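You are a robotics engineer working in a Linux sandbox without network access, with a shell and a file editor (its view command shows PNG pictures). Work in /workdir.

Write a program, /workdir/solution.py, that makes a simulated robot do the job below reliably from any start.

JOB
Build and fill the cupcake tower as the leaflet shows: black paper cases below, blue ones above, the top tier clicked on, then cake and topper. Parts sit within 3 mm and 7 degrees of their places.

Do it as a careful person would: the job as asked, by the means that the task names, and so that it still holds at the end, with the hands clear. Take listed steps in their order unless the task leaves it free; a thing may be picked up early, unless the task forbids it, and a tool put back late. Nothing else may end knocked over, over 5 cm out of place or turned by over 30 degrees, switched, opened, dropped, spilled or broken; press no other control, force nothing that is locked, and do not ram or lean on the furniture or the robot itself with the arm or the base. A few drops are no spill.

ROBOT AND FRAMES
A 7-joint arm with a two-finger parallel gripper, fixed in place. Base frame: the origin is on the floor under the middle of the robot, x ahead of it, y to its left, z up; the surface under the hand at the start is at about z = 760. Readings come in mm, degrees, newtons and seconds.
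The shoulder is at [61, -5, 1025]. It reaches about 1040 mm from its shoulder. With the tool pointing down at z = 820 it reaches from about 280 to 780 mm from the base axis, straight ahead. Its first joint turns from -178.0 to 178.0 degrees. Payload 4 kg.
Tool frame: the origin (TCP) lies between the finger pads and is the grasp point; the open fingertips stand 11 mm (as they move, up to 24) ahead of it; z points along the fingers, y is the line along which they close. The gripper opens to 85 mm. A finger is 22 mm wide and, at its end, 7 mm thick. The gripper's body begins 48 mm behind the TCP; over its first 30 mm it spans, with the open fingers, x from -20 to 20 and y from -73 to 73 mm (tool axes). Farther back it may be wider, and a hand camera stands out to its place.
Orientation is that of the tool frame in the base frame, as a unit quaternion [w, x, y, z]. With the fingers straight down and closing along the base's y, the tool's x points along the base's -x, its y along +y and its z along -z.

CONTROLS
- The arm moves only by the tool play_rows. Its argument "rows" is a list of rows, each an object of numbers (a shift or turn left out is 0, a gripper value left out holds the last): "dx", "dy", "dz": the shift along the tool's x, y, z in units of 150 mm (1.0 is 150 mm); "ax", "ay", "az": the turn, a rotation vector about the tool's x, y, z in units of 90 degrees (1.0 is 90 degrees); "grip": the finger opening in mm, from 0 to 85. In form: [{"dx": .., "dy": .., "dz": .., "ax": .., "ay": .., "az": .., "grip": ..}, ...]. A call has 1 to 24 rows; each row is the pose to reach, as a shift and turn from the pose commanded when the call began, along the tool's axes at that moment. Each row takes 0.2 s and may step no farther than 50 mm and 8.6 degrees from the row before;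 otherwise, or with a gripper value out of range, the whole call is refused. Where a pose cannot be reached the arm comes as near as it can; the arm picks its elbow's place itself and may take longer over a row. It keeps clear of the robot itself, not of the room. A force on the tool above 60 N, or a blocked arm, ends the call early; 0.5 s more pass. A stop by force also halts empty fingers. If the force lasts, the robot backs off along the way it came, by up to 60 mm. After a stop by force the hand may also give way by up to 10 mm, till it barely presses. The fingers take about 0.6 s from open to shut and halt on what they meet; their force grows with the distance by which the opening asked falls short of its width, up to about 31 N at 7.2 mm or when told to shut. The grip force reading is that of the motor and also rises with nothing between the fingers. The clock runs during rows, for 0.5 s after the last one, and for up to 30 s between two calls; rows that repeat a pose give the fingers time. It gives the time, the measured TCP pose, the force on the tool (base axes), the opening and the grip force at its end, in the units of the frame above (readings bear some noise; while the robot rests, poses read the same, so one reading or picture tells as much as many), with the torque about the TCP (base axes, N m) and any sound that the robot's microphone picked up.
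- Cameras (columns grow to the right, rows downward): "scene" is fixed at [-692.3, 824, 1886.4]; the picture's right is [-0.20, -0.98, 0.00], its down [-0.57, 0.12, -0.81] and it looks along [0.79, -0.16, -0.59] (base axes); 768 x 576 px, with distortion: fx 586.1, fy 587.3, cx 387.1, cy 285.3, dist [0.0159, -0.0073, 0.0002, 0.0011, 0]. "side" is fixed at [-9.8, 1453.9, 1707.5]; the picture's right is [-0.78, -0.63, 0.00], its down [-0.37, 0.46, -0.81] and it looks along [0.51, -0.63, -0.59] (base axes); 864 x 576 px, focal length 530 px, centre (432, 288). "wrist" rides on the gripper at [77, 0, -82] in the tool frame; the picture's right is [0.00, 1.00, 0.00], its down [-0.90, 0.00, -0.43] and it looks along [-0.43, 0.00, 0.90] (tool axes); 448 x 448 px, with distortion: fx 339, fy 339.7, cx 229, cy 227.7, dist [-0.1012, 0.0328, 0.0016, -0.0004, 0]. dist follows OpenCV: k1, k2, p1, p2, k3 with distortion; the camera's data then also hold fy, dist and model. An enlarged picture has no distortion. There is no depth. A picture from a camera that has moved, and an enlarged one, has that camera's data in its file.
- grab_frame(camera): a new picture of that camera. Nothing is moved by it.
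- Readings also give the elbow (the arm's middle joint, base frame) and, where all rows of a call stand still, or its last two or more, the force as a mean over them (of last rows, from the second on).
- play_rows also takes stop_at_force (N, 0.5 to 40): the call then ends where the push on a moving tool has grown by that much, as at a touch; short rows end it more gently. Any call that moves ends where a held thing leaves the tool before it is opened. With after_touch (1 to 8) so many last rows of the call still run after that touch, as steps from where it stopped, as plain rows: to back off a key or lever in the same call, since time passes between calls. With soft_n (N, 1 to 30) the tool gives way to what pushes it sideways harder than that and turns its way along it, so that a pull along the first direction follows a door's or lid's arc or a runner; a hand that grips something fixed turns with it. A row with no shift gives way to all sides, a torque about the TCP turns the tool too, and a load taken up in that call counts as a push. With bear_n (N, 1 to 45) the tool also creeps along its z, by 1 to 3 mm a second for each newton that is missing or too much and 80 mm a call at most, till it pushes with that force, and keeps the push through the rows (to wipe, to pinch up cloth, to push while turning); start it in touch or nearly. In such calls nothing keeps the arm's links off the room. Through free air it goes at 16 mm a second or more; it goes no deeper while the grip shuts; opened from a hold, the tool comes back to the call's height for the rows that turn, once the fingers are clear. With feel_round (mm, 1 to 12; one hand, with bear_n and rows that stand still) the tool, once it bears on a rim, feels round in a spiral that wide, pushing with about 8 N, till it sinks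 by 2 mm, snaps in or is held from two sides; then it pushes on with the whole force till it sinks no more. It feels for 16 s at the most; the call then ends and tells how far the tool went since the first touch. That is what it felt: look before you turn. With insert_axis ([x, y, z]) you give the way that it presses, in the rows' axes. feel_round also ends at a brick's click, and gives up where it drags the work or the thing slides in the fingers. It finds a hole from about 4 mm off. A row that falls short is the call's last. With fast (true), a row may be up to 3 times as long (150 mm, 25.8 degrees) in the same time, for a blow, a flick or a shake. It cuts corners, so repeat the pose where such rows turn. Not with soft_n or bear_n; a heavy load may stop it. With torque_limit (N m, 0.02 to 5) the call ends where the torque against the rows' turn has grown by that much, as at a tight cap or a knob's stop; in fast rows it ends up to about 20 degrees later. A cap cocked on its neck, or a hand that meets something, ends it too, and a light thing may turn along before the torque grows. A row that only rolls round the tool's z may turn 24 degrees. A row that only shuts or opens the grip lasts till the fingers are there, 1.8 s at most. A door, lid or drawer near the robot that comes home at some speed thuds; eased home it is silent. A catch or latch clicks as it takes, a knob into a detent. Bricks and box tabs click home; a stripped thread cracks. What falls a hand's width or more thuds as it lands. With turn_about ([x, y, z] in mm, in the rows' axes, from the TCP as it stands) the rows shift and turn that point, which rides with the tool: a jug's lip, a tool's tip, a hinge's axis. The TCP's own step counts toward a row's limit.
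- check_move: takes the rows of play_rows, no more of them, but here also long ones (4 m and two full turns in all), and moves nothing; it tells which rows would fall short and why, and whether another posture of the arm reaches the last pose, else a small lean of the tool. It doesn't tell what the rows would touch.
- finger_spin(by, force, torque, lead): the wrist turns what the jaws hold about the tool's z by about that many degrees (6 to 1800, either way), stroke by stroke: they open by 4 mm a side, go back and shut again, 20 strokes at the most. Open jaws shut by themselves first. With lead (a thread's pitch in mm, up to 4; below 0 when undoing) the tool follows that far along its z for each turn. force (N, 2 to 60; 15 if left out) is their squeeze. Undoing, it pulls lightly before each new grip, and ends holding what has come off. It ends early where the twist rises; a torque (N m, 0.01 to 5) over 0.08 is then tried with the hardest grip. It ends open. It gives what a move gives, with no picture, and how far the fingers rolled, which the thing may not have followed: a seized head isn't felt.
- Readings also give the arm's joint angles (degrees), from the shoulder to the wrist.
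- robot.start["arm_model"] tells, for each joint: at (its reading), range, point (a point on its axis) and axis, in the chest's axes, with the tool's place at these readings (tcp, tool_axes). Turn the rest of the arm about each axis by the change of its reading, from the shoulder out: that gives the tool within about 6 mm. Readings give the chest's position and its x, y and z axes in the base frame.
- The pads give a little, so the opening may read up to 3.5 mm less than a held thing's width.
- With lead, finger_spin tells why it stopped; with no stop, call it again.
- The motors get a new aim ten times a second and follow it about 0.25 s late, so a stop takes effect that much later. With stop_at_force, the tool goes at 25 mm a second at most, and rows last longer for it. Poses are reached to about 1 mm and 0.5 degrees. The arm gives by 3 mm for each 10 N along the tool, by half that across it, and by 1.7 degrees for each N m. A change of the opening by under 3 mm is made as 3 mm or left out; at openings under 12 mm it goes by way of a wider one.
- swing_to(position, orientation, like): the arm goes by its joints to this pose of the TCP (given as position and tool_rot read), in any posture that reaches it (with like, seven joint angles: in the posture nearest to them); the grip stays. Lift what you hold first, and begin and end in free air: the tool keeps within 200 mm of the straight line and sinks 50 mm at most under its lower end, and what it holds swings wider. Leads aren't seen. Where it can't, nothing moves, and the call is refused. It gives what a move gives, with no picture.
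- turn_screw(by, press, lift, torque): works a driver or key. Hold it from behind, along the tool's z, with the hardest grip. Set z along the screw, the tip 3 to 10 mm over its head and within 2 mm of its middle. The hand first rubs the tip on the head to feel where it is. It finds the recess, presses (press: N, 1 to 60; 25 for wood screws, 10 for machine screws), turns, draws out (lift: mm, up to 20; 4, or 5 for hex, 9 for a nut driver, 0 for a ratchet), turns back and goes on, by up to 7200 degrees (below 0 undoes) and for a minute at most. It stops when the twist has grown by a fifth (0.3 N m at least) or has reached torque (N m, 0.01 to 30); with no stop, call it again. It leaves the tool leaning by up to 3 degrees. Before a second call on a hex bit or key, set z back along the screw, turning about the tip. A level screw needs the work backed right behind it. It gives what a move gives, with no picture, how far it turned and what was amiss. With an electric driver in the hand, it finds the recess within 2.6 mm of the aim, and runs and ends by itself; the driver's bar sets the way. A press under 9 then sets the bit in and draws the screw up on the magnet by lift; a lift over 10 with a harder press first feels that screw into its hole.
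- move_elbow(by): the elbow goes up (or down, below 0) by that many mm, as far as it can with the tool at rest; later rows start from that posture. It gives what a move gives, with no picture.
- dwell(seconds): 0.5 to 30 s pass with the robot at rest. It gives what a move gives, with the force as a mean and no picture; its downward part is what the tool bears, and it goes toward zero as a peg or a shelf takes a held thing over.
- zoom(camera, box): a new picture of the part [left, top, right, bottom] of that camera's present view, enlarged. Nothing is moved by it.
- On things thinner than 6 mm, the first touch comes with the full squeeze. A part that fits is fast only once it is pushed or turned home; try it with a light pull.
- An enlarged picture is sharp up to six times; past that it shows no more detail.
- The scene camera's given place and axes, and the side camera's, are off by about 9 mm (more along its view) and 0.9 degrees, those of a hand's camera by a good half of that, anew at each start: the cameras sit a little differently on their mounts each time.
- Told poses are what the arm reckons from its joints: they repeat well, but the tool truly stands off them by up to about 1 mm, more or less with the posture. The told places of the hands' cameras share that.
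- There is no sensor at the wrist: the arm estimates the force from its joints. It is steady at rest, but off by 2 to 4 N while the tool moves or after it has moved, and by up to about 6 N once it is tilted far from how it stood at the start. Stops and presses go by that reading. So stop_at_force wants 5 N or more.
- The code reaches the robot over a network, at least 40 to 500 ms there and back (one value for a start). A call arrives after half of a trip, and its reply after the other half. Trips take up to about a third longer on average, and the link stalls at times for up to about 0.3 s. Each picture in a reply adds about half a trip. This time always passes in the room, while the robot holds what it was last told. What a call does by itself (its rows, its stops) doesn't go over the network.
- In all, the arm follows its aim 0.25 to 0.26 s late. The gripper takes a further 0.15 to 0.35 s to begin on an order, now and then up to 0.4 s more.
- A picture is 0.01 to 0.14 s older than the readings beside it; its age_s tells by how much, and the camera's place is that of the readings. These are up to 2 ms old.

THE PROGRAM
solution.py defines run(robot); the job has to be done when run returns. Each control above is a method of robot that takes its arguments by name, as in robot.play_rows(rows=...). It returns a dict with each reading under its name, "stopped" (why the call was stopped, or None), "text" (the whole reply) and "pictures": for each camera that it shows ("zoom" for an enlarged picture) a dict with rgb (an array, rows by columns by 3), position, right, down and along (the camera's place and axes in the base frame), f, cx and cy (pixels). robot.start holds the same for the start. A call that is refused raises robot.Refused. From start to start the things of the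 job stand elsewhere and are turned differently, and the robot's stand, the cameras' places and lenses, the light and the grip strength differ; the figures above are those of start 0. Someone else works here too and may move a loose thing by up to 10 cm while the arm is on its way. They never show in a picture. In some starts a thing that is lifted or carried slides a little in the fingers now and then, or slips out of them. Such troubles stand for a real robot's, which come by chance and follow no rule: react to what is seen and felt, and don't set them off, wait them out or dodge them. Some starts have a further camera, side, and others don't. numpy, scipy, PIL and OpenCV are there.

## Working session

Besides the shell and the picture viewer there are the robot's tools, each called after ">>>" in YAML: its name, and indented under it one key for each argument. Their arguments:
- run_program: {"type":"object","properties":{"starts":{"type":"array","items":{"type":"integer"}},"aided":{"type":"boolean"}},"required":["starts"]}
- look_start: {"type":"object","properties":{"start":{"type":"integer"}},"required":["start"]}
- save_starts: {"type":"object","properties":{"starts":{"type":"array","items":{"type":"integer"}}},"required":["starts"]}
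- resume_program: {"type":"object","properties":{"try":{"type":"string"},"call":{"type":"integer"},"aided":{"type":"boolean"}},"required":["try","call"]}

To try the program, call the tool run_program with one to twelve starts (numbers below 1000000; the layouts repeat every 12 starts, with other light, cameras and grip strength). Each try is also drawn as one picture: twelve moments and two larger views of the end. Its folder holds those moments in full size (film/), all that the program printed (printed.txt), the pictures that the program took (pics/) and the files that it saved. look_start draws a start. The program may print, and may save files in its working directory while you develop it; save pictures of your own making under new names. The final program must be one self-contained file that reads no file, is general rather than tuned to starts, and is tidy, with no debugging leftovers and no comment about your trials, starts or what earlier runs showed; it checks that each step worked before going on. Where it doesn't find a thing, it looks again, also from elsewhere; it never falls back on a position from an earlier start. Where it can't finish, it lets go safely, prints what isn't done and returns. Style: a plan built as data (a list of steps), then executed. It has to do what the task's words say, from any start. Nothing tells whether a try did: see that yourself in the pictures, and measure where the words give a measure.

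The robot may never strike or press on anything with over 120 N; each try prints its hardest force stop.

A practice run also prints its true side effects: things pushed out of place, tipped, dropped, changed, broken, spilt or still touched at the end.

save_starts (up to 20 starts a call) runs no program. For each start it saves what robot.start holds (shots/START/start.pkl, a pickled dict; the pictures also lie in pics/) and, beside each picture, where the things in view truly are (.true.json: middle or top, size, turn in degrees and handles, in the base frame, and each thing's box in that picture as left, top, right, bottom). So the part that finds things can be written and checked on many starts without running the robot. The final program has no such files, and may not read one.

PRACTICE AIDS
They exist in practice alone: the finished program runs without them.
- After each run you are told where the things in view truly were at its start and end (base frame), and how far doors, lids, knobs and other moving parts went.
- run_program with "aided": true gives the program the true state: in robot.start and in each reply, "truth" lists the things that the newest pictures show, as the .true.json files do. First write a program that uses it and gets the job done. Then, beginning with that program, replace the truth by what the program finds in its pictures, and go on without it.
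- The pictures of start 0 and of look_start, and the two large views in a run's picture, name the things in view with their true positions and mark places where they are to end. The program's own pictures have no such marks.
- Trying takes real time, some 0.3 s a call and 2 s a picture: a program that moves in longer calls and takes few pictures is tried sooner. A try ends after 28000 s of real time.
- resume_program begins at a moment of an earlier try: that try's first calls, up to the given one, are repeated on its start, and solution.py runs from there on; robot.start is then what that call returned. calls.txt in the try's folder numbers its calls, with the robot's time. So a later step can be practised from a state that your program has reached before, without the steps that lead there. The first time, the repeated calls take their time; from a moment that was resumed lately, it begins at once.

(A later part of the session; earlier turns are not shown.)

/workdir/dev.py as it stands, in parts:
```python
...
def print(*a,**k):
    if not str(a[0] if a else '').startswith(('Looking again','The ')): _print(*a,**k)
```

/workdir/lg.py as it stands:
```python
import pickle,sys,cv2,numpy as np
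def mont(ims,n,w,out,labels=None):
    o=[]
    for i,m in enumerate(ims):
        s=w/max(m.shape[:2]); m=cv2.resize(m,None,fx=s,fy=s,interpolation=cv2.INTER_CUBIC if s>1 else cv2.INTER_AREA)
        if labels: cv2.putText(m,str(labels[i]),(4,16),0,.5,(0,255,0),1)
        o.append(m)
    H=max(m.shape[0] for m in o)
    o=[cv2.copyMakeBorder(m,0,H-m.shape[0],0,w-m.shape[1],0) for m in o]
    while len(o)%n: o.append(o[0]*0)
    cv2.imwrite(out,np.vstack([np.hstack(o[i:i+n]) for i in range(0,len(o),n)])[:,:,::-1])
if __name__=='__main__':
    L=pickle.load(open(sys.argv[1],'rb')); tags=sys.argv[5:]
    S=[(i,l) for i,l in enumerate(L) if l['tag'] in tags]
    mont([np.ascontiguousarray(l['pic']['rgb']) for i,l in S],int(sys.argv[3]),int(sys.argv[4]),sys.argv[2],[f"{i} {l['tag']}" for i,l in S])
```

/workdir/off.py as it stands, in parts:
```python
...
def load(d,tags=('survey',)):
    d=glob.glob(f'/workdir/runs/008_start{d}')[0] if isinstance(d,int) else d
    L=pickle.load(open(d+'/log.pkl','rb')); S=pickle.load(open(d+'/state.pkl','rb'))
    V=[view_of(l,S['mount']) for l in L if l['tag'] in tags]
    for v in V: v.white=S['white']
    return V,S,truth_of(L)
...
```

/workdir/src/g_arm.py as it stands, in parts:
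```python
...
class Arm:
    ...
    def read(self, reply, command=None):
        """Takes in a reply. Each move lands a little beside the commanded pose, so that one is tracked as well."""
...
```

View /workdir/runs/066_start236/film.png

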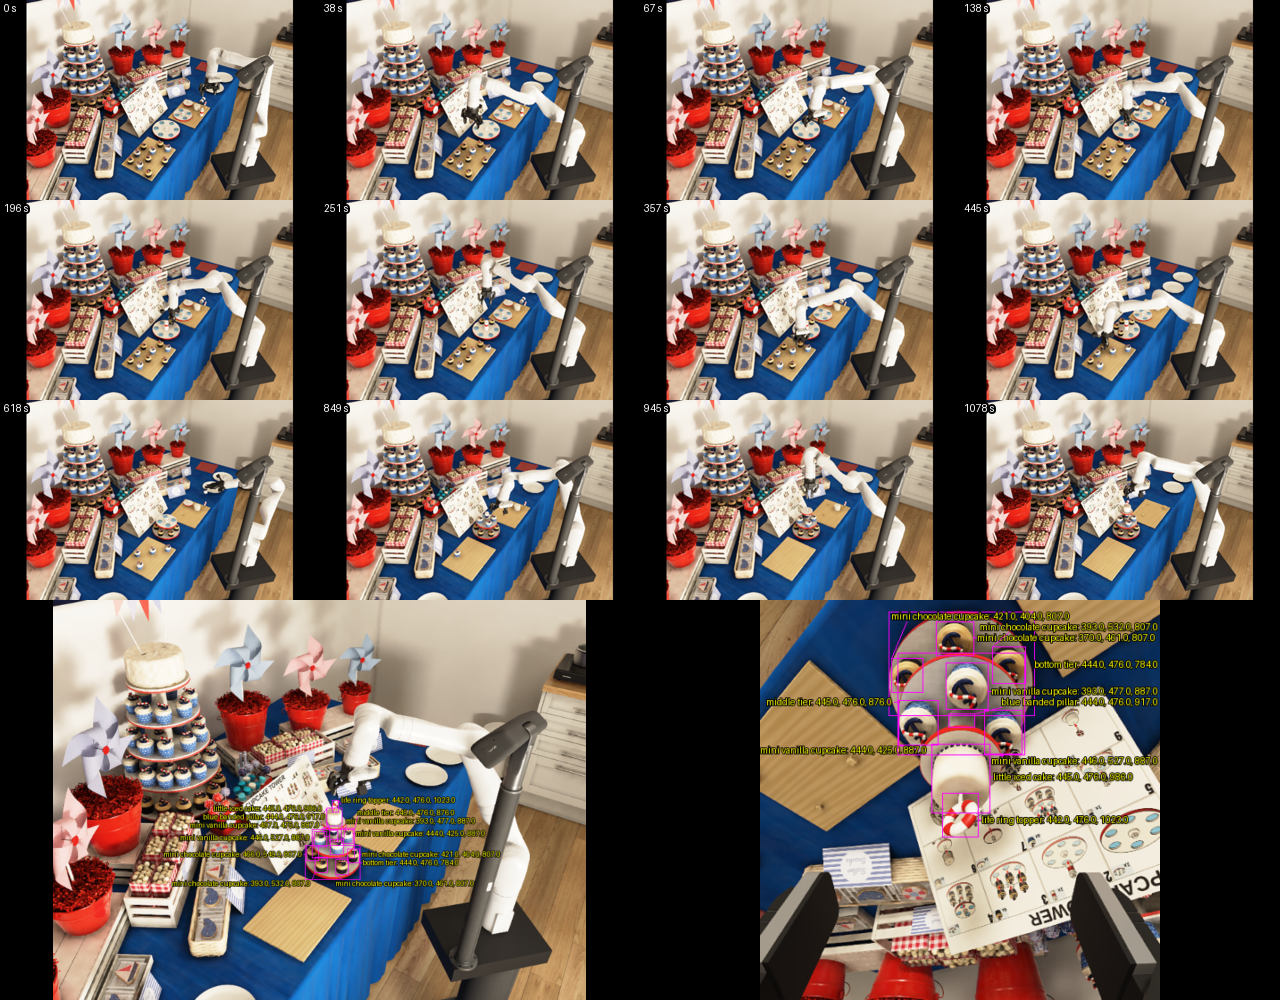

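```bash
cd /workdir && python3 - <<'E'
import pickle
L=pickle.load(open('runs/065_start338/log.pkl','rb'))
t=L[-1]['truth']
print(type(t)); 
for x in (t if isinstance(t,list) else t.items()):
    s=str(x)
    if 'topper' in s or 'cake' in s and 'cup' not in s or 'tier' in s: print(s[:400])
E
tail -5 runs/066_start236/calls.txt | cut -c1-200; ls o9*.py; grep -ln "topper" o*.py | tail
```

```text
<class 'list'>
{'name': 'bottom tier', 'centre': [492.0, 411.0, 784.0], 'size': [208.0, 208.0, 48.0], 'yaw': -43.0, 'tilt': 0, 'foot_top_z': [760.0, 808.0]}
{'name': 'middle tier', 'centre': [493.0, 412.0, 876.0], 'size': [156.0, 156.0, 36.0], 'yaw': -44.0, 'tilt': 0, 'foot_top_z': [858.0, 894.0]}
{'name': 'little iced cake', 'centre': [492.0, 412.0, 986.0], 'size': [55.0, 55.0, 44.0], 'yaw': -47.0, 'tilt': 0, 'foot_top_z': [964.0, 1008.0]}
{'name': 'life ring topper', 'centre': [491.0, 411.0, 1023.0], 'size': [36.0, 8.0, 68.0], 'yaw': -43.0, 'tilt': 2, 'foot_top_z': [989.0, 1057.0]}
475 1064.0 s zoom
476 1069.6 s play_rows
477 1074.1 s play_rows
478 1076.8 s play_rows
479 1077.2 s zoom
o9.py
o90.py
o91.py
o92.py
o94.py
o95.py
o47.py
o5.py
o52.py
o56.py
o65.py
o67.py
o73.py
o8.py
o91.py
off.py
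```

```bash
cd /workdir && cat o91.py | head -50; cat off.py; ls runs/066_start236/pics | wc -l; cat runs/066_start236/pics/531_zoom.json
```

```text
import pickle,glob,sys,numpy as np,re
for d in sorted(sum((glob.glob(f'runs/{r}_*') for r in sys.argv[1:]),[])):
    try: L=pickle.load(open(d+'/log.pkl','rb'))
    except Exception as e: continue
    last={}
    for e in L:
        for t in e['truth'] or []: last[t['name']]=t
    b=np.array(last['bottom tier']['centre']); c=np.array(last['little iced cake']['centre']); t=np.array(last['life ring topper']['centre'])
    lines=open(d+'/log.txt').read().split('\n')
    tl=[l for l in lines if l.startswith('measure topper')][-1]
    j=[l for l in lines if l.startswith('judge')][-1]
    print(d[5:],'cake-b',(c-b)[:2],'top-cake',(t-c)[:2],'%.1f'%np.linalg.norm((t-c)[:2]),'top-b %.1f'%np.linalg.norm((t-b)[:2]),'tilt',last['life ring topper']['tilt'],'seen',re.search(r' t[\d.]+',tl).group(),j,sum('lean back' in l for l in lines))
import glob,os
exec(''.join(open(f).read() for f in sorted(glob.glob('/workdir/'+os.environ.get('SRC','src')+'/*.py'))))
import pickle,sys,time
TAG=['']
def P(*a): pass
def DEBUG(*a): pass
from lg import mont
NAMES={'bottom tier':BOTTOM,'middle tier':MIDDLE,'mini chocolate cupcake':CHOCOLATE,'mini vanilla cupcake':VANILLA,'red banded pillar':RED_PILLAR,'blue banded pillar':BLUE_PILLAR,'little iced cake':CAKE,'life ring topper':TOPPER}
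def tool_of(l):
    w,x,y,z=l['state']['tool_rot']; return pose(l['state']['position'],Rotation.from_quat([x,y,z,w]).as_rotvec(degrees=True))
def view_of(l,mount=np.eye(4)):
    return View(l['pic'],mount,[apply(tool_of(l),c) for c in finger_corners(l['state']['opening'])])
def truth_of(L):
    T={}
    for l in L:
        for t in l['truth'] or []: T[(t['name'],tuple(np.round(np.array(t['centre'])/20)))]=t
    return list(T.values())
def draw(view,things,m=None):
    m=view.rgb.copy() if m is None else m
    for t in things:
        for p in outline(view,t.kind.lathes,t.pose,spacing=2)[1]: m[int(p[1]+.5),int(p[0]+.5)]=(0,255,0)
    return m
def load(d,tags=('survey',)):
    d=glob.glob(f'/workdir/runs/008_start{d}')[0] if isinstance(d,int) else d
    L=pickle.load(open(d+'/log.pkl','rb')); S=pickle.load(open(d+'/state.pkl','rb'))
    V=[view_of(l,S['mount']) for l in L if l['tag'] in tags]
    for v in V: v.white=S['white']
    return V,S,truth_of(L)
ALL=[MIDDLE,TOP,CAKE,RED_PILLAR,BLUE_PILLAR,TOPPER]+[CHOCOLATE]*6+[VANILLA]*4
KINDS={k.name:k for k in ALL+[BOTTOM]}
def report(found,TT):
    o=[]
    for f in found:
        m=f.middle; k=f.kind; t=min(TT,key=lambda t:norm(m[:2]-t['centre'][:2])); d=norm(m[:2]-t['centre'][:2])
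        if k is TOP: o.append('top z%.1f t%d'%(f.pose[2,3],tilt_of(f.pose)))
        elif k.beads is not None and t['tilt']<5 and abs(wrap(bearing(f.pose[:3,0])-t['yaw'],180))>8: o.append('yaw%d'%wrap(bearing(f.pose[:3,0])-t['yaw'],180))
        elif NAMES[t['name']] is not k or d>4 or abs(tilt_of(f.pose)-t['tilt'])>7 or t['tilt']>5: o.append('%s=%s d%d t%d/%d'%(k.name[-10:],t['name'][:8],d,tilt_of(f.pose),t['tilt']))
    return o,[k.name for k in Counter(ALL)-Counter(f.kind for f in found)]
def check(v,kind,T,others=(),k=2,half=None):
    """draws the expected edges: green met, red missed (with where the edge was found)"""
    m=cv2.resize(v.rgb,None,fx=k,fy=k,interpolation=cv2.INTER_CUBIC)
    pts,px,n,st,sc=outline(v,kind.lathes,T,others,max(.6,2.5*norm(T[:3,3]-v.eye)/v.f))
    if len(pts):
        off,s=find_edges(v,px,n,st,sc,1.5); ok=(s>16)&(np.abs(off/sc)<.45+.6/sc)
        for p,nn,o,ss,g in zip(px,n,off,s,ok):
            a=tuple(int(x) for x in (p+.5)*k); b=tuple(int(x) for x in (p+o*nn+.5)*k)
            cv2.circle(m,a,2,(0,255,0) if g else (255,0,0) if ss>16 else (255,0,255),-1)
            if ss>16: cv2.line(m,a,b,(255,255,0),1)
    if kind.beads is not None:
        b,f,_,_,ok=match_beads(v,kind,T)
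        for p,q in zip(v.project(apply(T,b))[::8],f[::8]): cv2.circle(m,tuple(int(x) for x in (p+.5)*k),5,(0,255,0),1); cv2.circle(m,tuple(int(x) for x in (q+.5)*k),2,(0,255,255),-1)
    c=v.project(apply(T,Z*kind.height/2))*k; h=int(v.f*(half or kind.size)/norm(T[:3,3]-v.eye)*k*1.1)
    return np.ascontiguousarray(m[max(int(c[1])-h,0):int(c[1])+h,max(int(c[0])-h,0):int(c[0])+h])
def opened(d):
    d=glob.glob(f'/workdir/runs/{d}*')[0]
    L=pickle.load(open(d+'/log.pkl','rb')); S=pickle.load(open(d+'/state.pkl','rb'))
    def V(i):
        v=view_of(L[i],S['mount']); v.white=S['white']; return v
    return L,S,V
252
{"position": [248.0, 452.3, 1220.0], "right": [-0.1085, 0.994, 0.005], "down": [0.7063, 0.0736, 0.704], "along": [0.6995, 0.08, -0.7102], "f": 1196.6, "cx": 245.4, "cy": 215.9, "age_s": 0.027}
```

```bash
cd /workdir && python3 - <<'E'
import pickle,glob,numpy as np,re
rows=[]
for d in sorted(glob.glob('runs/06[05]_*')+glob.glob('runs/059_*')+glob.glob('runs/056_*')):
    try: L=pickle.load(open(d+'/log.pkl','rb'))
    except Exception as e: continue
    T={}
    for e in L[-3:]:
        for x in e['truth'] or []: T[x['name']]=x
    if 'life ring topper' not in T or 'little iced cake' not in T: continue
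    a,c=T['life ring topper'],T['little iced cake']
    txt=open(d+'/log.txt').read()
    j=re.findall(r'judge (\[[^\]]*\]) turn ([\d.]+)',txt)[-1]
    m=re.findall(r'measure topper .* t([\d.]+) d',txt)[-1]
    print(d[5:],np.subtract(a['centre'],c['centre'])[:2],'tilt',a['tilt'],'cake tilt',c['tilt'],'seen tilt',m,j,'lean back' in txt)
E
```

```text
056_start300 [-2. -1.] tilt 4 cake tilt 0 seen tilt 3.7 ('[-1.  -1.3  0. ]', '3.7') False
056_start401 [-1.  1.] tilt 3 cake tilt 0 seen tilt 3.5 ('[-0.9 -0.8 -0.1]', '3.6') True
056_start402 [-1. -2.] tilt 4 cake tilt 0 seen tilt 3.7 ('[-0.2 -0.6  0.1]', '3.8') False
056_start422 [-1.  0.] tilt 2 cake tilt 0 seen tilt 1.6 ('[-1.4  0.4 -0.1]', '1.6') True
056_start424 [-2. -1.] tilt 3 cake tilt 0 seen tilt 2.1 ('[-1.  -1.   0.5]', '2.1') False
056_start458 [-1. -2.] tilt 2 cake tilt 0 seen tilt 1.8 ('[-0.6 -1.3  0.5]', '1.8') False
056_start474 [2. 0.] tilt 3 cake tilt 0 seen tilt 3.2 ('[ 0.6 -0.  -0.3]', '3.3') False
056_start488 [-2.  0.] tilt 3 cake tilt 0 seen tilt 3.0 ('[-1.3 -0.2  0. ]', '3.0') False
056_start491 [ 0. -1.] tilt 3 cake tilt 0 seen tilt 2.8 ('[ 0.7 -1.2  0. ]', '2.8') True
056_start494 [ 1. -1.] tilt 1 cake tilt 0 seen tilt 1.5 ('[ 0.5 -1.   0.9]', '1.5') True
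056_start513 [-1. -1.] tilt 2 cake tilt 0 seen tilt 2.2 ('[-1.  -0.6  0.2]', '2.2') FalseTraceback (most recent call last):
  File "<stdin>", line 12, in <module>
IndexError: list index out of range
```

```bash
cd /workdir && cat > solution.py <<'E'
def run(robot):
    seen = {}
    for camera in ("wrist", "scene"):
        for t in robot.grab_frame(camera=camera).get("truth", []):
            seen[t["name"]] = t
    for name, t in seen.items():
        if "cupcake" not in name:
            print(name, t.get("centre"), "tilt", t.get("tilt"), t.get("foot_top_z"))
E
```

```text
(no output)
```

>>> resume_program:
  try: "066_start236"
  call: 479
  aided: true

```text
start 236: the program ran to its end; ended at 1079 s after 2 calls; force stops 0; side effects: none; picture: runs/067_start236/film.png
truly, at the start (base frame, mm): bottom tier middle [444.0, 476.0, 784.0], turned -47.0 degrees; mini chocolate cupcake middle [192.0, 785.0, 793.0], turned -80.0 degrees; mini chocolate cupcake middle [300.0, 678.0, 793.0], turned -43.0 degrees; mini chocolate cupcake middle [184.0, 667.0, 793.0], turned -110.0 degrees; mini chocolate cupcake middle [298.0, 557.0, 793.0], turned 45.0 degrees; mini chocolate cupcake middle [65.0, 687.0, 793.0], turned 47.0 degrees; mini chocolate cupcake middle [140.0, 564.0, 793.0], turned -72.0 degrees; mini vanilla cupcake middle [246.0, 731.0, 793.0], turned -68.0 degrees; mini vanilla cupcake middle [138.0, 731.0, 793.0], turned -31.0 degrees; mini vanilla cupcake middle [246.0, 624.0, 793.0], turned -64.0 degrees; mini vanilla cupcake middle [246.0, 516.0, 793.0], turned -27.0 degrees; red banded pillar middle [566.0, 144.0, 806.0], turned -87.0 degrees; blue banded pillar middle [757.0, 61.0, 776.0], turned -134.0 degrees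; middle tier middle [599.0, 295.0, 787.0], turned -45.0 degrees; little iced cake middle [648.0, 155.0, 791.0], turned 134.0 degrees; life ring topper middle [650.0, 83.0, 804.0], turned -45.0 degrees
truly, at the end (base frame, mm): bottom tier middle [444.0, 476.0, 784.0], turned -47.0 degrees; mini chocolate cupcake middle [421.0, 404.0, 807.0], turned -47.0 degrees; mini chocolate cupcake middle [370.0, 461.0, 807.0], turned -48.0 degrees; mini chocolate cupcake middle [393.0, 532.0, 807.0], turned -48.0 degrees; mini chocolate cupcake middle [466.0, 549.0, 807.0], turned -48.0 degrees; mini chocolate cupcake middle [496.0, 420.0, 807.0], turned -48.0 degrees; mini chocolate cupcake middle [519.0, 493.0, 807.0], turned -47.0 degrees; mini vanilla cupcake middle [497.0, 475.0, 887.0], turned -48.0 degrees; mini vanilla cupcake middle [444.0, 425.0, 887.0], turned -48.0 degrees; mini vanilla cupcake middle [393.0, 477.0, 887.0], turned -48.0 degrees; mini vanilla cupcake middle [446.0, 527.0, 887.0], turned -47.0 degrees; red banded pillar middle [445.0, 476.0, 833.0], turned -47.0 degrees; blue banded pillar middle [444.0, 476.0, 917.0], turned -136.0 degrees; middle tier middle [445.0, 476.0, 876.0], turned -46.0 degrees; little iced cake middle [445.0, 476.0, 986.0], turned 132.0 degrees; life ring topper middle [442.0, 476.0, 1023.0], turned -47.0 degrees
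bottom tier [444.0, 476.0, 784.0] tilt 0 [760.0, 808.0]
red banded pillar [445.0, 476.0, 833.0] tilt 0 [796.0, 870.0]
blue banded pillar [444.0, 476.0, 917.0] tilt 0 [882.0, 953.0]
middle tier [445.0, 476.0, 876.0] tilt 0 [858.0, 894.0]
little iced cake [445.0, 476.0, 986.0] tilt 0 [964.0, 1008.0]
life ring topper [442.0, 476.0, 1023.0] tilt 4 [988.0, 1058.0]
```

```bash
cd /workdir && cp final_v3.py solution.py && md5sum solution.py && cmp solution.py runs/066_start236/solution.py && echo same
```

```text
c3e00fe31a1fbc564f36e68c7f69eccb  solution.py
same
```

>>> run_program:
  starts: [248,249,250,251,252,253,254,255,256,257,258,259]
  aided: false

```text
start 248: the program ran to its end; ended at 1010 s after 455 calls; force stops 0; side effects: none; picture: runs/068_start248/film.png
truly, at the start (base frame, mm): bottom tier middle [444.0, 476.0, 784.0], turned -47.0 degrees; mini chocolate cupcake middle [192.0, 785.0, 793.0], turned -80.0 degrees; mini chocolate cupcake middle [300.0, 678.0, 793.0], turned -43.0 degrees; mini chocolate cupcake middle [184.0, 667.0, 793.0], turned -110.0 degrees; mini chocolate cupcake middle [298.0, 557.0, 793.0], turned 45.0 degrees; mini chocolate cupcake middle [65.0, 687.0, 793.0], turned 47.0 degrees; mini chocolate cupcake middle [140.0, 564.0, 793.0], turned -72.0 degrees; mini vanilla cupcake middle [246.0, 731.0, 793.0], turned -68.0 degrees; mini vanilla cupcake middle [138.0, 731.0, 793.0], turned -31.0 degrees; mini vanilla cupcake middle [246.0, 624.0, 793.0], turned -64.0 degrees; mini vanilla cupcake middle [246.0, 516.0, 793.0], turned -27.0 degrees; red banded pillar middle [566.0, 144.0, 806.0], turned -87.0 degrees; blue banded pillar middle [757.0, 61.0, 776.0], turned -134.0 degrees; middle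 tier middle [599.0, 295.0, 787.0], turned -45.0 degrees; little iced cake middle [648.0, 155.0, 791.0], turned 134.0 degrees; life ring topper middle [650.0, 83.0, 804.0], turned -45.0 degrees
truly, at the end (base frame, mm): bottom tier middle [444.0, 476.0, 784.0], turned -47.0 degrees; mini chocolate cupcake middle [422.0, 404.0, 807.0], turned -48.0 degrees; mini chocolate cupcake middle [370.0, 461.0, 807.0], turned -48.0 degrees; mini chocolate cupcake middle [467.0, 549.0, 807.0], turned -48.0 degrees; mini chocolate cupcake middle [392.0, 532.0, 807.0], turned -46.0 degrees; mini chocolate cupcake middle [496.0, 421.0, 807.0], turned -48.0 degrees; mini chocolate cupcake middle [519.0, 493.0, 807.0], turned -48.0 degrees; mini vanilla cupcake middle [497.0, 474.0, 887.0], turned -50.0 degrees; mini vanilla cupcake middle [443.0, 425.0, 887.0], turned -48.0 degrees; mini vanilla cupcake middle [394.0, 477.0, 887.0], turned -48.0 degrees; mini vanilla cupcake middle [447.0, 527.0, 887.0], turned -47.0 degrees; red banded pillar middle [445.0, 476.0, 833.0], turned -47.0 degrees; blue banded pillar middle [445.0, 476.0, 917.0], turned -137.0 degrees; middle tier middle [445.0, 476.0, 876.0], turned -47.0 degrees; little iced cake middle [445.0, 476.0, 986.0], turned 131.0 degrees; life ring topper middle [447.0, 476.0, 1023.0], turned -48.0 degrees
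The tower is built, and each part was seen to sit right.

start 249: the program ran to its end; ended at 843 s after 455 calls; force stops 0; side effects: none; picture: runs/068_start249/film.png
truly, at the start (base frame, mm): bottom tier middle [446.0, 415.0, 784.0], turned -45.0 degrees; mini chocolate cupcake middle [122.0, 746.0, 793.0], turned -79.0 degrees; mini chocolate cupcake middle [232.0, 641.0, 793.0], turned -42.0 degrees; mini chocolate cupcake middle [80.0, 581.0, 793.0], turned -17.0 degrees; mini chocolate cupcake middle [301.0, 548.0, 793.0], turned 37.0 degrees; mini chocolate cupcake middle [17.0, 636.0, 793.0], turned -71.0 degrees; mini chocolate cupcake middle [127.0, 531.0, 793.0], turned -34.0 degrees; mini vanilla cupcake middle [126.0, 638.0, 793.0], turned -171.0 degrees; mini vanilla cupcake middle [42.0, 703.0, 793.0], turned -129.0 degrees; mini vanilla cupcake middle [179.0, 586.0, 793.0], turned -63.0 degrees; mini vanilla cupcake middle [228.0, 406.0, 781.0], turned -175.0 degrees; red banded pillar middle [460.0, 162.0, 806.0], turned 102.0 degrees; blue banded pillar middle [533.0, 130.0, 804.0], turned -42.0 degrees; middle tier middle [601.0, 235.0, 787.0], turned -42.0 degrees; little iced cake middle [595.0, 64.0, 791.0], turned 172.0 degrees; life ring topper middle [663.0, 26.0, 804.0], turned -42.0 degrees
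truly, at the end (base frame, mm): bottom tier middle [446.0, 415.0, 784.0], turned -45.0 degrees; mini chocolate cupcake middle [426.0, 342.0, 807.0], turned -44.0 degrees; mini chocolate cupcake middle [466.0, 489.0, 807.0], turned -46.0 degrees; mini chocolate cupcake middle [499.0, 362.0, 807.0], turned -44.0 degrees; mini chocolate cupcake middle [519.0, 435.0, 807.0], turned -46.0 degrees; mini chocolate cupcake middle [393.0, 470.0, 807.0], turned -44.0 degrees; mini chocolate cupcake middle [373.0, 396.0, 807.0], turned -45.0 degrees; mini vanilla cupcake middle [447.0, 467.0, 887.0], turned -46.0 degrees; mini vanilla cupcake middle [446.0, 364.0, 887.0], turned -46.0 degrees; mini vanilla cupcake middle [394.0, 416.0, 887.0], turned -45.0 degrees; mini vanilla cupcake middle [498.0, 414.0, 887.0], turned -44.0 degrees; red banded pillar middle [447.0, 415.0, 833.0], turned 44.0 degrees; blue banded pillar middle [446.0, 416.0, 917.0], turned -135.0 degrees; middle tier middle [446.0, 415.0, 876.0], turned -46.0 degrees; little iced cake middle [446.0, 415.0, 986.0], turned 170.0 degrees; life ring topper middle [445.0, 414.0, 1023.0], turned -45.0 degrees
The tower is built, and each part was seen to sit right.

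start 250: the program ran to its end; ended at 917 s after 488 calls; force stops 0; side effects: none; picture: runs/068_start250/film.png
truly, at the start (base frame, mm): bottom tier middle [507.0, 418.0, 784.0], turned -49.0 degrees; mini chocolate cupcake middle [178.0, 728.0, 793.0], turned 6.0 degrees; mini chocolate cupcake middle [326.0, 634.0, 793.0], turned -40.0 degrees; mini chocolate cupcake middle [218.0, 628.0, 793.0], turned -73.0 degrees; mini chocolate cupcake middle [362.0, 518.0, 793.0], turned -106.0 degrees; mini chocolate cupcake middle [152.0, 585.0, 793.0], turned -166.0 degrees; mini chocolate cupcake middle [210.0, 505.0, 793.0], turned 73.0 degrees; mini vanilla cupcake middle [269.0, 684.0, 793.0], turned -65.0 degrees; mini vanilla cupcake middle [36.0, 664.0, 781.0], turned 55.0 degrees; mini vanilla cupcake middle [275.0, 577.0, 793.0], turned -61.0 degrees; mini vanilla cupcake middle [297.0, 456.0, 793.0], turned -72.0 degrees; red banded pillar middle [543.0, 197.0, 806.0], turned -45.0 degrees; blue banded pillar middle [593.0, 115.0, 804.0], turned 135.0 degrees; middle tier middle [662.0, 253.0, 787.0], turned -45.0 degrees; little iced cake middle [655.0, 78.0, 791.0], turned -147.0 degrees; life ring topper middle [714.0, 41.0, 804.0], turned -45.0 degrees
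truly, at the end (base frame, mm): bottom tier middle [507.0, 418.0, 784.0], turned -49.0 degrees; mini chocolate cupcake middle [484.0, 348.0, 807.0], turned -49.0 degrees; mini chocolate cupcake middle [531.0, 491.0, 807.0], turned -49.0 degrees; mini chocolate cupcake middle [432.0, 404.0, 807.0], turned -48.0 degrees; mini chocolate cupcake middle [557.0, 362.0, 807.0], turned -49.0 degrees; mini chocolate cupcake middle [581.0, 434.0, 807.0], turned -49.0 degrees; mini chocolate cupcake middle [456.0, 477.0, 807.0], turned -50.0 degrees; mini vanilla cupcake middle [506.0, 367.0, 887.0], turned -48.0 degrees; mini vanilla cupcake middle [560.0, 417.0, 887.0], turned -49.0 degrees; mini vanilla cupcake middle [456.0, 421.0, 887.0], turned -48.0 degrees; mini vanilla cupcake middle [510.0, 472.0, 887.0], turned -48.0 degrees; red banded pillar middle [507.0, 419.0, 833.0], turned 42.0 degrees; blue banded pillar middle [507.0, 419.0, 917.0], turned -134.0 degrees; middle tier middle [507.0, 419.0, 876.0], turned -47.0 degrees; little iced cake middle [507.0, 420.0, 986.0], turned -150.0 degrees; life ring topper middle [507.0, 421.0, 1023.0], turned -47.0 degrees
The tower is built, and each part was seen to sit right.

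start 251: the program ran to its end; ended at 812 s after 424 calls; force stops 0; side effects: none; picture: runs/068_start251/film.png
truly, at the start (base frame, mm): bottom tier middle [492.0, 429.0, 784.0], turned -43.0 degrees; mini chocolate cupcake middle [227.0, 750.0, 793.0], turned -80.0 degrees; mini chocolate cupcake middle [335.0, 642.0, 793.0], turned -43.0 degrees; mini chocolate cupcake middle [227.0, 642.0, 793.0], turned -76.0 degrees; mini chocolate cupcake middle [165.0, 565.0, 793.0], turned 39.0 degrees; mini chocolate cupcake middle [100.0, 603.0, 793.0], turned 114.0 degrees; mini chocolate cupcake middle [224.0, 479.0, 793.0], turned 30.0 degrees; mini vanilla cupcake middle [298.0, 448.0, 793.0], turned -50.0 degrees; mini vanilla cupcake middle [174.0, 696.0, 793.0], turned -31.0 degrees; mini vanilla cupcake middle [281.0, 588.0, 793.0], turned -64.0 degrees; mini vanilla cupcake middle [336.0, 519.0, 793.0], turned 171.0 degrees; red banded pillar middle [461.0, 260.0, 776.0], turned -132.0 degrees; blue banded pillar middle [577.0, 120.0, 804.0], turned 175.0 degrees; middle tier middle [652.0, 255.0, 787.0], turned -43.0 degrees; little iced cake middle [676.0, 114.0, 791.0], turned -43.0 degrees; life ring topper middle [712.0, 45.0, 804.0], turned -43.0 degrees
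truly, at the end (base frame, mm): bottom tier middle [492.0, 429.0, 784.0], turned -43.0 degrees; mini chocolate cupcake middle [476.0, 355.0, 807.0], turned -42.0 degrees; mini chocolate cupcake middle [509.0, 504.0, 807.0], turned -43.0 degrees; mini chocolate cupcake middle [420.0, 407.0, 807.0], turned -45.0 degrees; mini chocolate cupcake middle [437.0, 481.0, 807.0], turned -44.0 degrees; mini chocolate cupcake middle [565.0, 452.0, 807.0], turned -42.0 degrees; mini chocolate cupcake middle [548.0, 379.0, 807.0], turned -42.0 degrees; mini vanilla cupcake middle [442.0, 427.0, 887.0], turned -42.0 degrees; mini vanilla cupcake middle [544.0, 431.0, 887.0], turned -42.0 degrees; mini vanilla cupcake middle [496.0, 378.0, 887.0], turned -43.0 degrees; mini vanilla cupcake middle [490.0, 480.0, 887.0], turned -42.0 degrees; red banded pillar middle [492.0, 429.0, 833.0], turned -133.0 degrees; blue banded pillar middle [493.0, 429.0, 917.0], turned -132.0 degrees; middle tier middle [493.0, 429.0, 876.0], turned -42.0 degrees; little iced cake middle [493.0, 429.0, 986.0], turned -40.0 degrees; life ring topper middle [491.0, 428.0, 1023.0], turned -43.0 degrees
The tower is built, and each part was seen to sit right.

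start 252: the program ran to its end; ended at 782 s after 422 calls; force stops 0; side effects: none; picture: runs/068_start252/film.png
truly, at the start (base frame, mm): bottom tier middle [424.0, 473.0, 784.0], turned -43.0 degrees; mini chocolate cupcake middle [163.0, 811.0, 793.0], turned -79.0 degrees; mini chocolate cupcake middle [272.0, 705.0, 793.0], turned -42.0 degrees; mini chocolate cupcake middle [119.0, 661.0, 793.0], turned -17.0 degrees; mini chocolate cupcake middle [297.0, 603.0, 793.0], turned 36.0 degrees; mini chocolate cupcake middle [26.0, 704.0, 793.0], turned 47.0 degrees; mini chocolate cupcake middle [166.0, 596.0, 793.0], turned -34.0 degrees; mini vanilla cupcake middle [217.0, 758.0, 793.0], turned -67.0 degrees; mini vanilla cupcake middle [110.0, 756.0, 793.0], turned -30.0 degrees; mini vanilla cupcake middle [219.0, 650.0, 793.0], turned -63.0 degrees; mini vanilla cupcake middle [196.0, 523.0, 793.0], turned 65.0 degrees; red banded pillar middle [537.0, 206.0, 806.0], turned 37.0 degrees; blue banded pillar middle [409.0, 278.0, 795.0], turned 32.0 degrees; middle tier middle [605.0, 307.0, 787.0], turned -46.0 degrees; little iced cake middle [583.0, 139.0, 791.0], turned 9.0 degrees; life ring topper middle [654.0, 94.0, 804.0], turned -46.0 degrees
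truly, at the end (base frame, mm): bottom tier middle [424.0, 473.0, 784.0], turned -43.0 degrees; mini chocolate cupcake middle [407.0, 399.0, 807.0], turned -42.0 degrees; mini chocolate cupcake middle [351.0, 451.0, 807.0], turned -43.0 degrees; mini chocolate cupcake middle [480.0, 422.0, 807.0], turned -42.0 degrees; mini chocolate cupcake middle [496.0, 496.0, 807.0], turned -43.0 degrees; mini chocolate cupcake middle [368.0, 524.0, 807.0], turned -43.0 degrees; mini chocolate cupcake middle [441.0, 547.0, 807.0], turned -44.0 degrees; mini vanilla cupcake middle [475.0, 474.0, 887.0], turned -44.0 degrees; mini vanilla cupcake middle [426.0, 422.0, 887.0], turned -43.0 degrees; mini vanilla cupcake middle [422.0, 524.0, 887.0], turned -42.0 degrees; mini vanilla cupcake middle [374.0, 470.0, 887.0], turned -44.0 degrees; red banded pillar middle [424.0, 473.0, 833.0], turned 137.0 degrees; blue banded pillar middle [425.0, 472.0, 917.0], turned 139.0 degrees; middle tier middle [424.0, 472.0, 876.0], turned -43.0 degrees; little iced cake middle [425.0, 472.0, 986.0], turned 11.0 degrees; life ring topper middle [424.0, 471.0, 1023.0], turned -43.0 degrees
The tower is built, and each part was seen to sit right.

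start 253: the program ran to its end; ended at 916 s after 504 calls; force stops 0; side effects: none; picture: runs/068_start253/film.png
truly, at the start (base frame, mm): bottom tier middle [438.0, 496.0, 784.0], turned -46.0 degrees; mini chocolate cupcake middle [314.0, 622.0, 793.0], turned -50.0 degrees; mini chocolate cupcake middle [271.0, 695.0, 793.0], turned -48.0 degrees; mini chocolate cupcake middle [164.0, 703.0, 793.0], turned -81.0 degrees; mini chocolate cupcake middle [262.0, 588.0, 793.0], turned -44.0 degrees; mini chocolate cupcake middle [52.0, 690.0, 793.0], turned 85.0 degrees; mini chocolate cupcake middle [113.0, 616.0, 793.0], turned 156.0 degrees; mini vanilla cupcake middle [222.0, 753.0, 793.0], turned -73.0 degrees; mini vanilla cupcake middle [136.0, 819.0, 793.0], turned -89.0 degrees; mini vanilla cupcake middle [213.0, 645.0, 793.0], turned -69.0 degrees; mini vanilla cupcake middle [208.0, 501.0, 793.0], turned 170.0 degrees; red banded pillar middle [456.0, 244.0, 806.0], turned 88.0 degrees; blue banded pillar middle [525.0, 205.0, 804.0], turned -43.0 degrees; middle tier middle [595.0, 310.0, 787.0], turned -43.0 degrees; little iced cake middle [570.0, 129.0, 791.0], turned 106.0 degrees; life ring topper middle [655.0, 100.0, 804.0], turned -43.0 degrees
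truly, at the end (base frame, mm): bottom tier middle [438.0, 496.0, 784.0], turned -46.0 degrees; mini chocolate cupcake middle [458.0, 570.0, 807.0], turned -45.0 degrees; mini chocolate cupcake middle [365.0, 477.0, 807.0], turned -46.0 degrees; mini chocolate cupcake middle [418.0, 424.0, 807.0], turned -44.0 degrees; mini chocolate cupcake middle [385.0, 551.0, 807.0], turned -46.0 degrees; mini chocolate cupcake middle [512.0, 516.0, 807.0], turned -46.0 degrees; mini chocolate cupcake middle [492.0, 442.0, 807.0], turned -46.0 degrees; mini vanilla cupcake middle [438.0, 549.0, 887.0], turned -44.0 degrees; mini vanilla cupcake middle [489.0, 497.0, 887.0], turned -45.0 degrees; mini vanilla cupcake middle [387.0, 496.0, 887.0], turned -45.0 degrees; mini vanilla cupcake middle [438.0, 446.0, 887.0], turned -46.0 degrees; red banded pillar middle [438.0, 496.0, 833.0], turned 135.0 degrees; blue banded pillar middle [438.0, 497.0, 917.0], turned 42.0 degrees; middle tier middle [438.0, 497.0, 876.0], turned 45.0 degrees; little iced cake middle [438.0, 496.0, 986.0], turned 107.0 degrees; life ring topper middle [440.0, 495.0, 1023.0], turned -45.0 degrees
Looking again, as the cupcake in a black case has slipped.
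The tower is built, and each part was seen to sit right.

start 254: the program ran to its end; ended at 925 s after 470 calls; force stops 0; side effects: none; picture: runs/068_start254/film.png
truly, at the start (base frame, mm): bottom tier middle [492.0, 411.0, 784.0], turned -43.0 degrees; mini chocolate cupcake middle [177.0, 581.0, 793.0], turned -140.0 degrees; mini chocolate cupcake middle [329.0, 623.0, 793.0], turned 144.0 degrees; mini chocolate cupcake middle [228.0, 642.0, 793.0], turned -76.0 degrees; mini chocolate cupcake middle [369.0, 539.0, 793.0], turned 13.0 degrees; mini chocolate cupcake middle [76.0, 629.0, 793.0], turned 81.0 degrees; mini chocolate cupcake middle [228.0, 535.0, 793.0], turned -35.0 degrees; mini vanilla cupcake middle [281.0, 696.0, 793.0], turned -68.0 degrees; mini vanilla cupcake middle [146.0, 788.0, 781.0], turned 88.0 degrees; mini vanilla cupcake middle [124.0, 701.0, 793.0], turned -157.0 degrees; mini vanilla cupcake middle [323.0, 470.0, 793.0], turned -29.0 degrees; red banded pillar middle [541.0, 192.0, 806.0], turned 51.0 degrees; blue banded pillar middle [605.0, 122.0, 804.0], turned -48.0 degrees; middle tier middle [685.0, 220.0, 787.0], turned -48.0 degrees; little iced cake middle [695.0, 77.0, 791.0], turned -48.0 degrees; life ring topper middle [724.0, 5.0, 804.0], turned -48.0 degrees
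truly, at the end (base frame, mm): bottom tier middle [492.0, 411.0, 784.0], turned -43.0 degrees; mini chocolate cupcake middle [420.0, 390.0, 807.0], turned -44.0 degrees; mini chocolate cupcake middle [547.0, 360.0, 807.0], turned -43.0 degrees; mini chocolate cupcake middle [475.0, 338.0, 807.0], turned -43.0 degrees; mini chocolate cupcake middle [437.0, 463.0, 807.0], turned -42.0 degrees; mini chocolate cupcake middle [565.0, 433.0, 807.0], turned -45.0 degrees; mini chocolate cupcake middle [509.0, 486.0, 807.0], turned -46.0 degrees; mini vanilla cupcake middle [494.0, 361.0, 887.0], turned -45.0 degrees; mini vanilla cupcake middle [545.0, 414.0, 887.0], turned -43.0 degrees; mini vanilla cupcake middle [442.0, 410.0, 887.0], turned -43.0 degrees; mini vanilla cupcake middle [491.0, 464.0, 887.0], turned -43.0 degrees; red banded pillar middle [492.0, 411.0, 833.0], turned 137.0 degrees; blue banded pillar middle [493.0, 412.0, 917.0], turned -132.0 degrees; middle tier middle [493.0, 412.0, 876.0], turned -43.0 degrees; little iced cake middle [493.0, 411.0, 986.0], turned -47.0 degrees; life ring topper middle [492.0, 410.0, 1023.0], turned -43.0 degrees
The tower is built, and each part was seen to sit right.

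start 255: the program ran to its end; ended at 1010 s after 529 calls; force stops 0; side effects: none; picture: runs/068_start255/film.png
truly, at the start (base frame, mm): bottom tier middle [366.0, 477.0, 784.0], turned -44.0 degrees; mini chocolate cupcake middle [100.0, 807.0, 793.0], turned -84.0 degrees; mini chocolate cupcake middle [198.0, 692.0, 793.0], turned -47.0 degrees; mini chocolate cupcake middle [28.0, 654.0, 793.0], turned 17.0 degrees; mini chocolate cupcake middle [190.0, 585.0, 793.0], turned -43.0 degrees; mini chocolate cupcake middle [-53.0, 787.0, 781.0], turned -138.0 degrees; mini chocolate cupcake middle [83.0, 593.0, 793.0], turned -39.0 degrees; mini vanilla cupcake middle [149.0, 749.0, 793.0], turned -72.0 degrees; mini vanilla cupcake middle [70.0, 727.0, 793.0], turned -153.0 degrees; mini vanilla cupcake middle [141.0, 642.0, 793.0], turned -68.0 degrees; mini vanilla cupcake middle [157.0, 508.0, 793.0], turned -52.0 degrees; red banded pillar middle [406.0, 250.0, 806.0], turned 46.0 degrees; blue banded pillar middle [448.0, 222.0, 804.0], turned -45.0 degrees; middle tier middle [521.0, 323.0, 787.0], turned -45.0 degrees; little iced cake middle [475.0, 132.0, 788.0], turned 95.0 degrees; life ring topper middle [573.0, 111.0, 804.0], turned -45.0 degrees
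truly, at the end (base frame, mm): bottom tier middle [366.0, 477.0, 784.0], turned -44.0 degrees; mini chocolate cupcake middle [293.0, 456.0, 807.0], turned -45.0 degrees; mini chocolate cupcake middle [312.0, 531.0, 807.0], turned -45.0 degrees; mini chocolate cupcake middle [438.0, 499.0, 807.0], turned -43.0 degrees; mini chocolate cupcake middle [421.0, 425.0, 807.0], turned -47.0 degrees; mini chocolate cupcake middle [348.0, 404.0, 807.0], turned -44.0 degrees; mini chocolate cupcake middle [386.0, 551.0, 807.0], turned -46.0 degrees; mini vanilla cupcake middle [369.0, 426.0, 887.0], turned -44.0 degrees; mini vanilla cupcake middle [419.0, 481.0, 887.0], turned -43.0 degrees; mini vanilla cupcake middle [315.0, 475.0, 887.0], turned -43.0 degrees; mini vanilla cupcake middle [365.0, 529.0, 887.0], turned -43.0 degrees; red banded pillar middle [366.0, 477.0, 833.0], turned 49.0 degrees; blue banded pillar middle [367.0, 478.0, 917.0], turned 50.0 degrees; middle tier middle [367.0, 477.0, 876.0], turned -43.0 degrees; little iced cake middle [367.0, 478.0, 986.0], turned 35.0 degrees; life ring topper middle [366.0, 476.0, 1023.0], turned -43.0 degrees
The cupcake in a black case doesn't sit right yet.
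The tower is built, and each part was seen to sit right.

start 256: the program ran to its end; ended at 958 s after 448 calls; force stops 0; side effects: none; picture: runs/068_start256/film.png
truly, at the start (base frame, mm): bottom tier middle [463.0, 449.0, 784.0], turned -46.0 degrees; mini chocolate cupcake middle [180.0, 664.0, 793.0], turned -127.0 degrees; mini chocolate cupcake middle [296.0, 666.0, 793.0], turned -44.0 degrees; mini chocolate cupcake middle [196.0, 526.0, 793.0], turned -66.0 degrees; mini chocolate cupcake middle [341.0, 593.0, 793.0], turned 49.0 degrees; mini chocolate cupcake middle [39.0, 670.0, 793.0], turned -10.0 degrees; mini chocolate cupcake middle [127.0, 620.0, 793.0], turned -139.0 degrees; mini vanilla cupcake middle [243.0, 721.0, 793.0], turned -69.0 degrees; mini vanilla cupcake middle [136.0, 723.0, 793.0], turned -32.0 degrees; mini vanilla cupcake middle [272.0, 563.0, 793.0], turned -15.0 degrees; mini vanilla cupcake middle [280.0, 438.0, 781.0], turned 38.0 degrees; red banded pillar middle [486.0, 231.0, 806.0], turned -179.0 degrees; blue banded pillar middle [542.0, 194.0, 804.0], turned -36.0 degrees; middle tier middle [631.0, 269.0, 787.0], turned -43.0 degrees; little iced cake middle [608.0, 87.0, 791.0], turned -23.0 degrees; life ring topper middle [691.0, 59.0, 804.0], turned -43.0 degrees
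truly, at the end (base frame, mm): bottom tier middle [463.0, 449.0, 784.0], turned -46.0 degrees; mini chocolate cupcake middle [389.0, 431.0, 807.0], turned -48.0 degrees; mini chocolate cupcake middle [441.0, 376.0, 807.0], turned -48.0 degrees; mini chocolate cupcake middle [411.0, 503.0, 807.0], turned -47.0 degrees; mini chocolate cupcake middle [485.0, 521.0, 807.0], turned -46.0 degrees; mini chocolate cupcake middle [515.0, 394.0, 807.0], turned -45.0 degrees; mini chocolate cupcake middle [537.0, 466.0, 807.0], turned -47.0 degrees; mini vanilla cupcake middle [461.0, 398.0, 887.0], turned -46.0 degrees; mini vanilla cupcake middle [413.0, 451.0, 887.0], turned -46.0 degrees; mini vanilla cupcake middle [466.0, 502.0, 887.0], turned -46.0 degrees; mini vanilla cupcake middle [515.0, 446.0, 887.0], turned -47.0 degrees; red banded pillar middle [463.0, 449.0, 833.0], turned -138.0 degrees; blue banded pillar middle [464.0, 449.0, 917.0], turned -138.0 degrees; middle tier middle [464.0, 449.0, 876.0], turned -48.0 degrees; little iced cake middle [463.0, 450.0, 986.0], turned -24.0 degrees; life ring topper middle [462.0, 449.0, 1023.0], turned -46.0 degrees
The tower is built, and each part was seen to sit right.

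start 257: the program ran to its end; ended at 1094 s after 462 calls; force stops 0; side effects: none; picture: runs/068_start257/film.png
truly, at the start (base frame, mm): bottom tier middle [388.0, 460.0, 784.0], turned -51.0 degrees; mini chocolate cupcake middle [-22.0, 694.0, 793.0], turned -89.0 degrees; mini chocolate cupcake middle [205.0, 669.0, 793.0], turned -44.0 degrees; mini chocolate cupcake middle [79.0, 642.0, 793.0], turned 56.0 degrees; mini chocolate cupcake middle [199.0, 551.0, 793.0], turned -178.0 degrees; mini chocolate cupcake middle [46.0, 729.0, 793.0], turned -61.0 degrees; mini chocolate cupcake middle [95.0, 564.0, 793.0], turned -36.0 degrees; mini vanilla cupcake middle [152.0, 724.0, 793.0], turned -69.0 degrees; mini vanilla cupcake middle [21.0, 599.0, 793.0], turned 67.0 degrees; mini vanilla cupcake middle [150.0, 616.0, 793.0], turned -65.0 degrees; mini vanilla cupcake middle [142.0, 498.0, 793.0], turned 70.0 degrees; red banded pillar middle [493.0, 157.0, 806.0], turned 129.0 degrees; blue banded pillar middle [627.0, 172.0, 804.0], turned -100.0 degrees; middle tier middle [553.0, 279.0, 787.0], turned -45.0 degrees; little iced cake middle [412.0, 227.0, 791.0], turned 49.0 degrees; life ring topper middle [605.0, 67.0, 804.0], turned -45.0 degrees
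truly, at the end (base frame, mm): bottom tier middle [388.0, 460.0, 784.0], turned -51.0 degrees; mini chocolate cupcake middle [313.0, 448.0, 807.0], turned -52.0 degrees; mini chocolate cupcake middle [463.0, 473.0, 807.0], turned -50.0 degrees; mini chocolate cupcake middle [339.0, 519.0, 807.0], turned -53.0 degrees; mini chocolate cupcake middle [436.0, 401.0, 807.0], turned -49.0 degrees; mini chocolate cupcake middle [362.0, 390.0, 807.0], turned -49.0 degrees; mini chocolate cupcake middle [414.0, 532.0, 807.0], turned -51.0 degrees; mini vanilla cupcake middle [440.0, 456.0, 887.0], turned -51.0 degrees; mini vanilla cupcake middle [393.0, 512.0, 887.0], turned -51.0 degrees; mini vanilla cupcake middle [337.0, 466.0, 887.0], turned -50.0 degrees; mini vanilla cupcake middle [384.0, 410.0, 887.0], turned -50.0 degrees; red banded pillar middle [388.0, 460.0, 833.0], turned -140.0 degrees; blue banded pillar middle [388.0, 460.0, 917.0], turned -50.0 degrees; middle tier middle [388.0, 460.0, 876.0], turned -50.0 degrees; little iced cake middle [388.0, 461.0, 986.0], turned 43.0 degrees; life ring topper middle [388.0, 459.0, 1023.0], turned -50.0 degrees
The cupcake in a blue case doesn't sit right yet.
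The tower is built, and each part was seen to sit right.

start 258: the program ran to its end; ended at 960 s after 445 calls; force stops 0; side effects: none; picture: runs/068_start258/film.png
truly, at the start (base frame, mm): bottom tier middle [347.0, 477.0, 784.0], turned -122.0 degrees; mini chocolate cupcake middle [80.0, 810.0, 793.0], turned -77.0 degrees; mini chocolate cupcake middle [192.0, 707.0, 793.0], turned -40.0 degrees; mini chocolate cupcake middle [85.0, 702.0, 793.0], turned -73.0 degrees; mini chocolate cupcake middle [215.0, 618.0, 793.0], turned 131.0 degrees; mini chocolate cupcake middle [-14.0, 675.0, 793.0], turned -11.0 degrees; mini chocolate cupcake middle [64.0, 567.0, 793.0], turned 70.0 degrees; mini vanilla cupcake middle [136.0, 759.0, 793.0], turned -65.0 degrees; mini vanilla cupcake middle [0.0, 780.0, 793.0], turned -161.0 degrees; mini vanilla cupcake middle [117.0, 624.0, 793.0], turned 32.0 degrees; mini vanilla cupcake middle [158.0, 544.0, 793.0], turned 53.0 degrees; red banded pillar middle [395.0, 253.0, 806.0], turned -46.0 degrees; blue banded pillar middle [430.0, 200.0, 804.0], turned 106.0 degrees; middle tier middle [516.0, 307.0, 787.0], turned -46.0 degrees; little iced cake middle [487.0, 161.0, 791.0], turned -136.0 degrees; life ring topper middle [563.0, 94.0, 804.0], turned -46.0 degrees
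truly, at the end (base frame, mm): bottom tier middle [347.0, 477.0, 784.0], turned -122.0 degrees; mini chocolate cupcake middle [272.0, 481.0, 807.0], turned -123.0 degrees; mini chocolate cupcake middle [311.0, 544.0, 807.0], turned -122.0 degrees; mini chocolate cupcake middle [388.0, 543.0, 807.0], turned -121.0 degrees; mini chocolate cupcake middle [308.0, 413.0, 807.0], turned -122.0 degrees; mini chocolate cupcake middle [423.0, 475.0, 807.0], turned -122.0 degrees; mini chocolate cupcake middle [384.0, 411.0, 807.0], turned -124.0 degrees; mini vanilla cupcake middle [399.0, 490.0, 887.0], turned -123.0 degrees; mini vanilla cupcake middle [361.0, 427.0, 887.0], turned -122.0 degrees; mini vanilla cupcake middle [298.0, 466.0, 887.0], turned -122.0 degrees; mini vanilla cupcake middle [337.0, 528.0, 887.0], turned -124.0 degrees; red banded pillar middle [348.0, 478.0, 833.0], turned -32.0 degrees; blue banded pillar middle [348.0, 478.0, 917.0], turned 58.0 degrees; middle tier middle [348.0, 478.0, 876.0], turned -32.0 degrees; little iced cake middle [348.0, 479.0, 986.0], turned -137.0 degrees; life ring topper middle [349.0, 479.0, 1023.0], turned 58.0 degrees
The tower is built, and each part was seen to sit right.

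start 259: the program ran to its end; ended at 1184 s after 499 calls; force stops 0; side effects: none; picture: runs/068_start259/film.png
truly, at the start (base frame, mm): bottom tier middle [525.0, 10.0, 784.0], turned -92.0 degrees; mini chocolate cupcake middle [591.0, 419.0, 793.0], turned -125.0 degrees; mini chocolate cupcake middle [591.0, 267.0, 793.0], turned -88.0 degrees; mini chocolate cupcake middle [407.0, 459.0, 793.0], turned 169.0 degrees; mini chocolate cupcake middle [538.0, 193.0, 793.0], turned 91.0 degrees; mini chocolate cupcake middle [408.0, 373.0, 793.0], turned 5.0 degrees; mini chocolate cupcake middle [429.0, 282.0, 793.0], turned 1.0 degrees; mini vanilla cupcake middle [505.0, 367.0, 793.0], turned 173.0 degrees; mini vanilla cupcake middle [513.0, 440.0, 793.0], turned 118.0 degrees; mini vanilla cupcake middle [515.0, 267.0, 793.0], turned -109.0 degrees; mini vanilla cupcake middle [434.0, 164.0, 793.0], turned 10.0 degrees; red banded pillar middle [426.0, -185.0, 806.0], turned 127.0 degrees; blue banded pillar middle [413.0, -256.0, 804.0], turned 60.0 degrees; middle tier middle [537.0, -225.0, 787.0], turned -93.0 degrees; little iced cake middle [445.0, -333.0, 791.0], turned -93.0 degrees; life ring topper middle [415.0, -405.0, 804.0], turned -93.0 degrees
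truly, at the end (base frame, mm): bottom tier middle [525.0, 10.0, 784.0], turned -92.0 degrees; mini chocolate cupcake middle [458.0, -25.0, 807.0], turned -93.0 degrees; mini chocolate cupcake middle [528.0, 86.0, 807.0], turned -92.0 degrees; mini chocolate cupcake middle [522.0, -65.0, 807.0], turned -91.0 degrees; mini chocolate cupcake middle [592.0, 46.0, 807.0], turned -92.0 degrees; mini chocolate cupcake middle [590.0, -30.0, 807.0], turned -93.0 degrees; mini chocolate cupcake middle [461.0, 50.0, 807.0], turned -92.0 degrees; mini vanilla cupcake middle [488.0, -24.0, 887.0], turned -92.0 degrees; mini vanilla cupcake middle [565.0, 45.0, 887.0], turned -91.0 degrees; mini vanilla cupcake middle [491.0, 49.0, 887.0], turned -92.0 degrees; mini vanilla cupcake middle [560.0, -28.0, 887.0], turned -91.0 degrees; red banded pillar middle [525.0, 10.0, 833.0], turned 87.0 degrees; blue banded pillar middle [525.0, 10.0, 917.0], turned 175.0 degrees; middle tier middle [525.0, 10.0, 876.0], turned -93.0 degrees; little iced cake middle [525.0, 10.0, 986.0], turned -95.0 degrees; life ring topper middle [524.0, 9.0, 1023.0], turned -92.0 degrees
Looking again, as the blue banded pillar is no longer where it was.
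The tower is built, and each part was seen to sit right.
```

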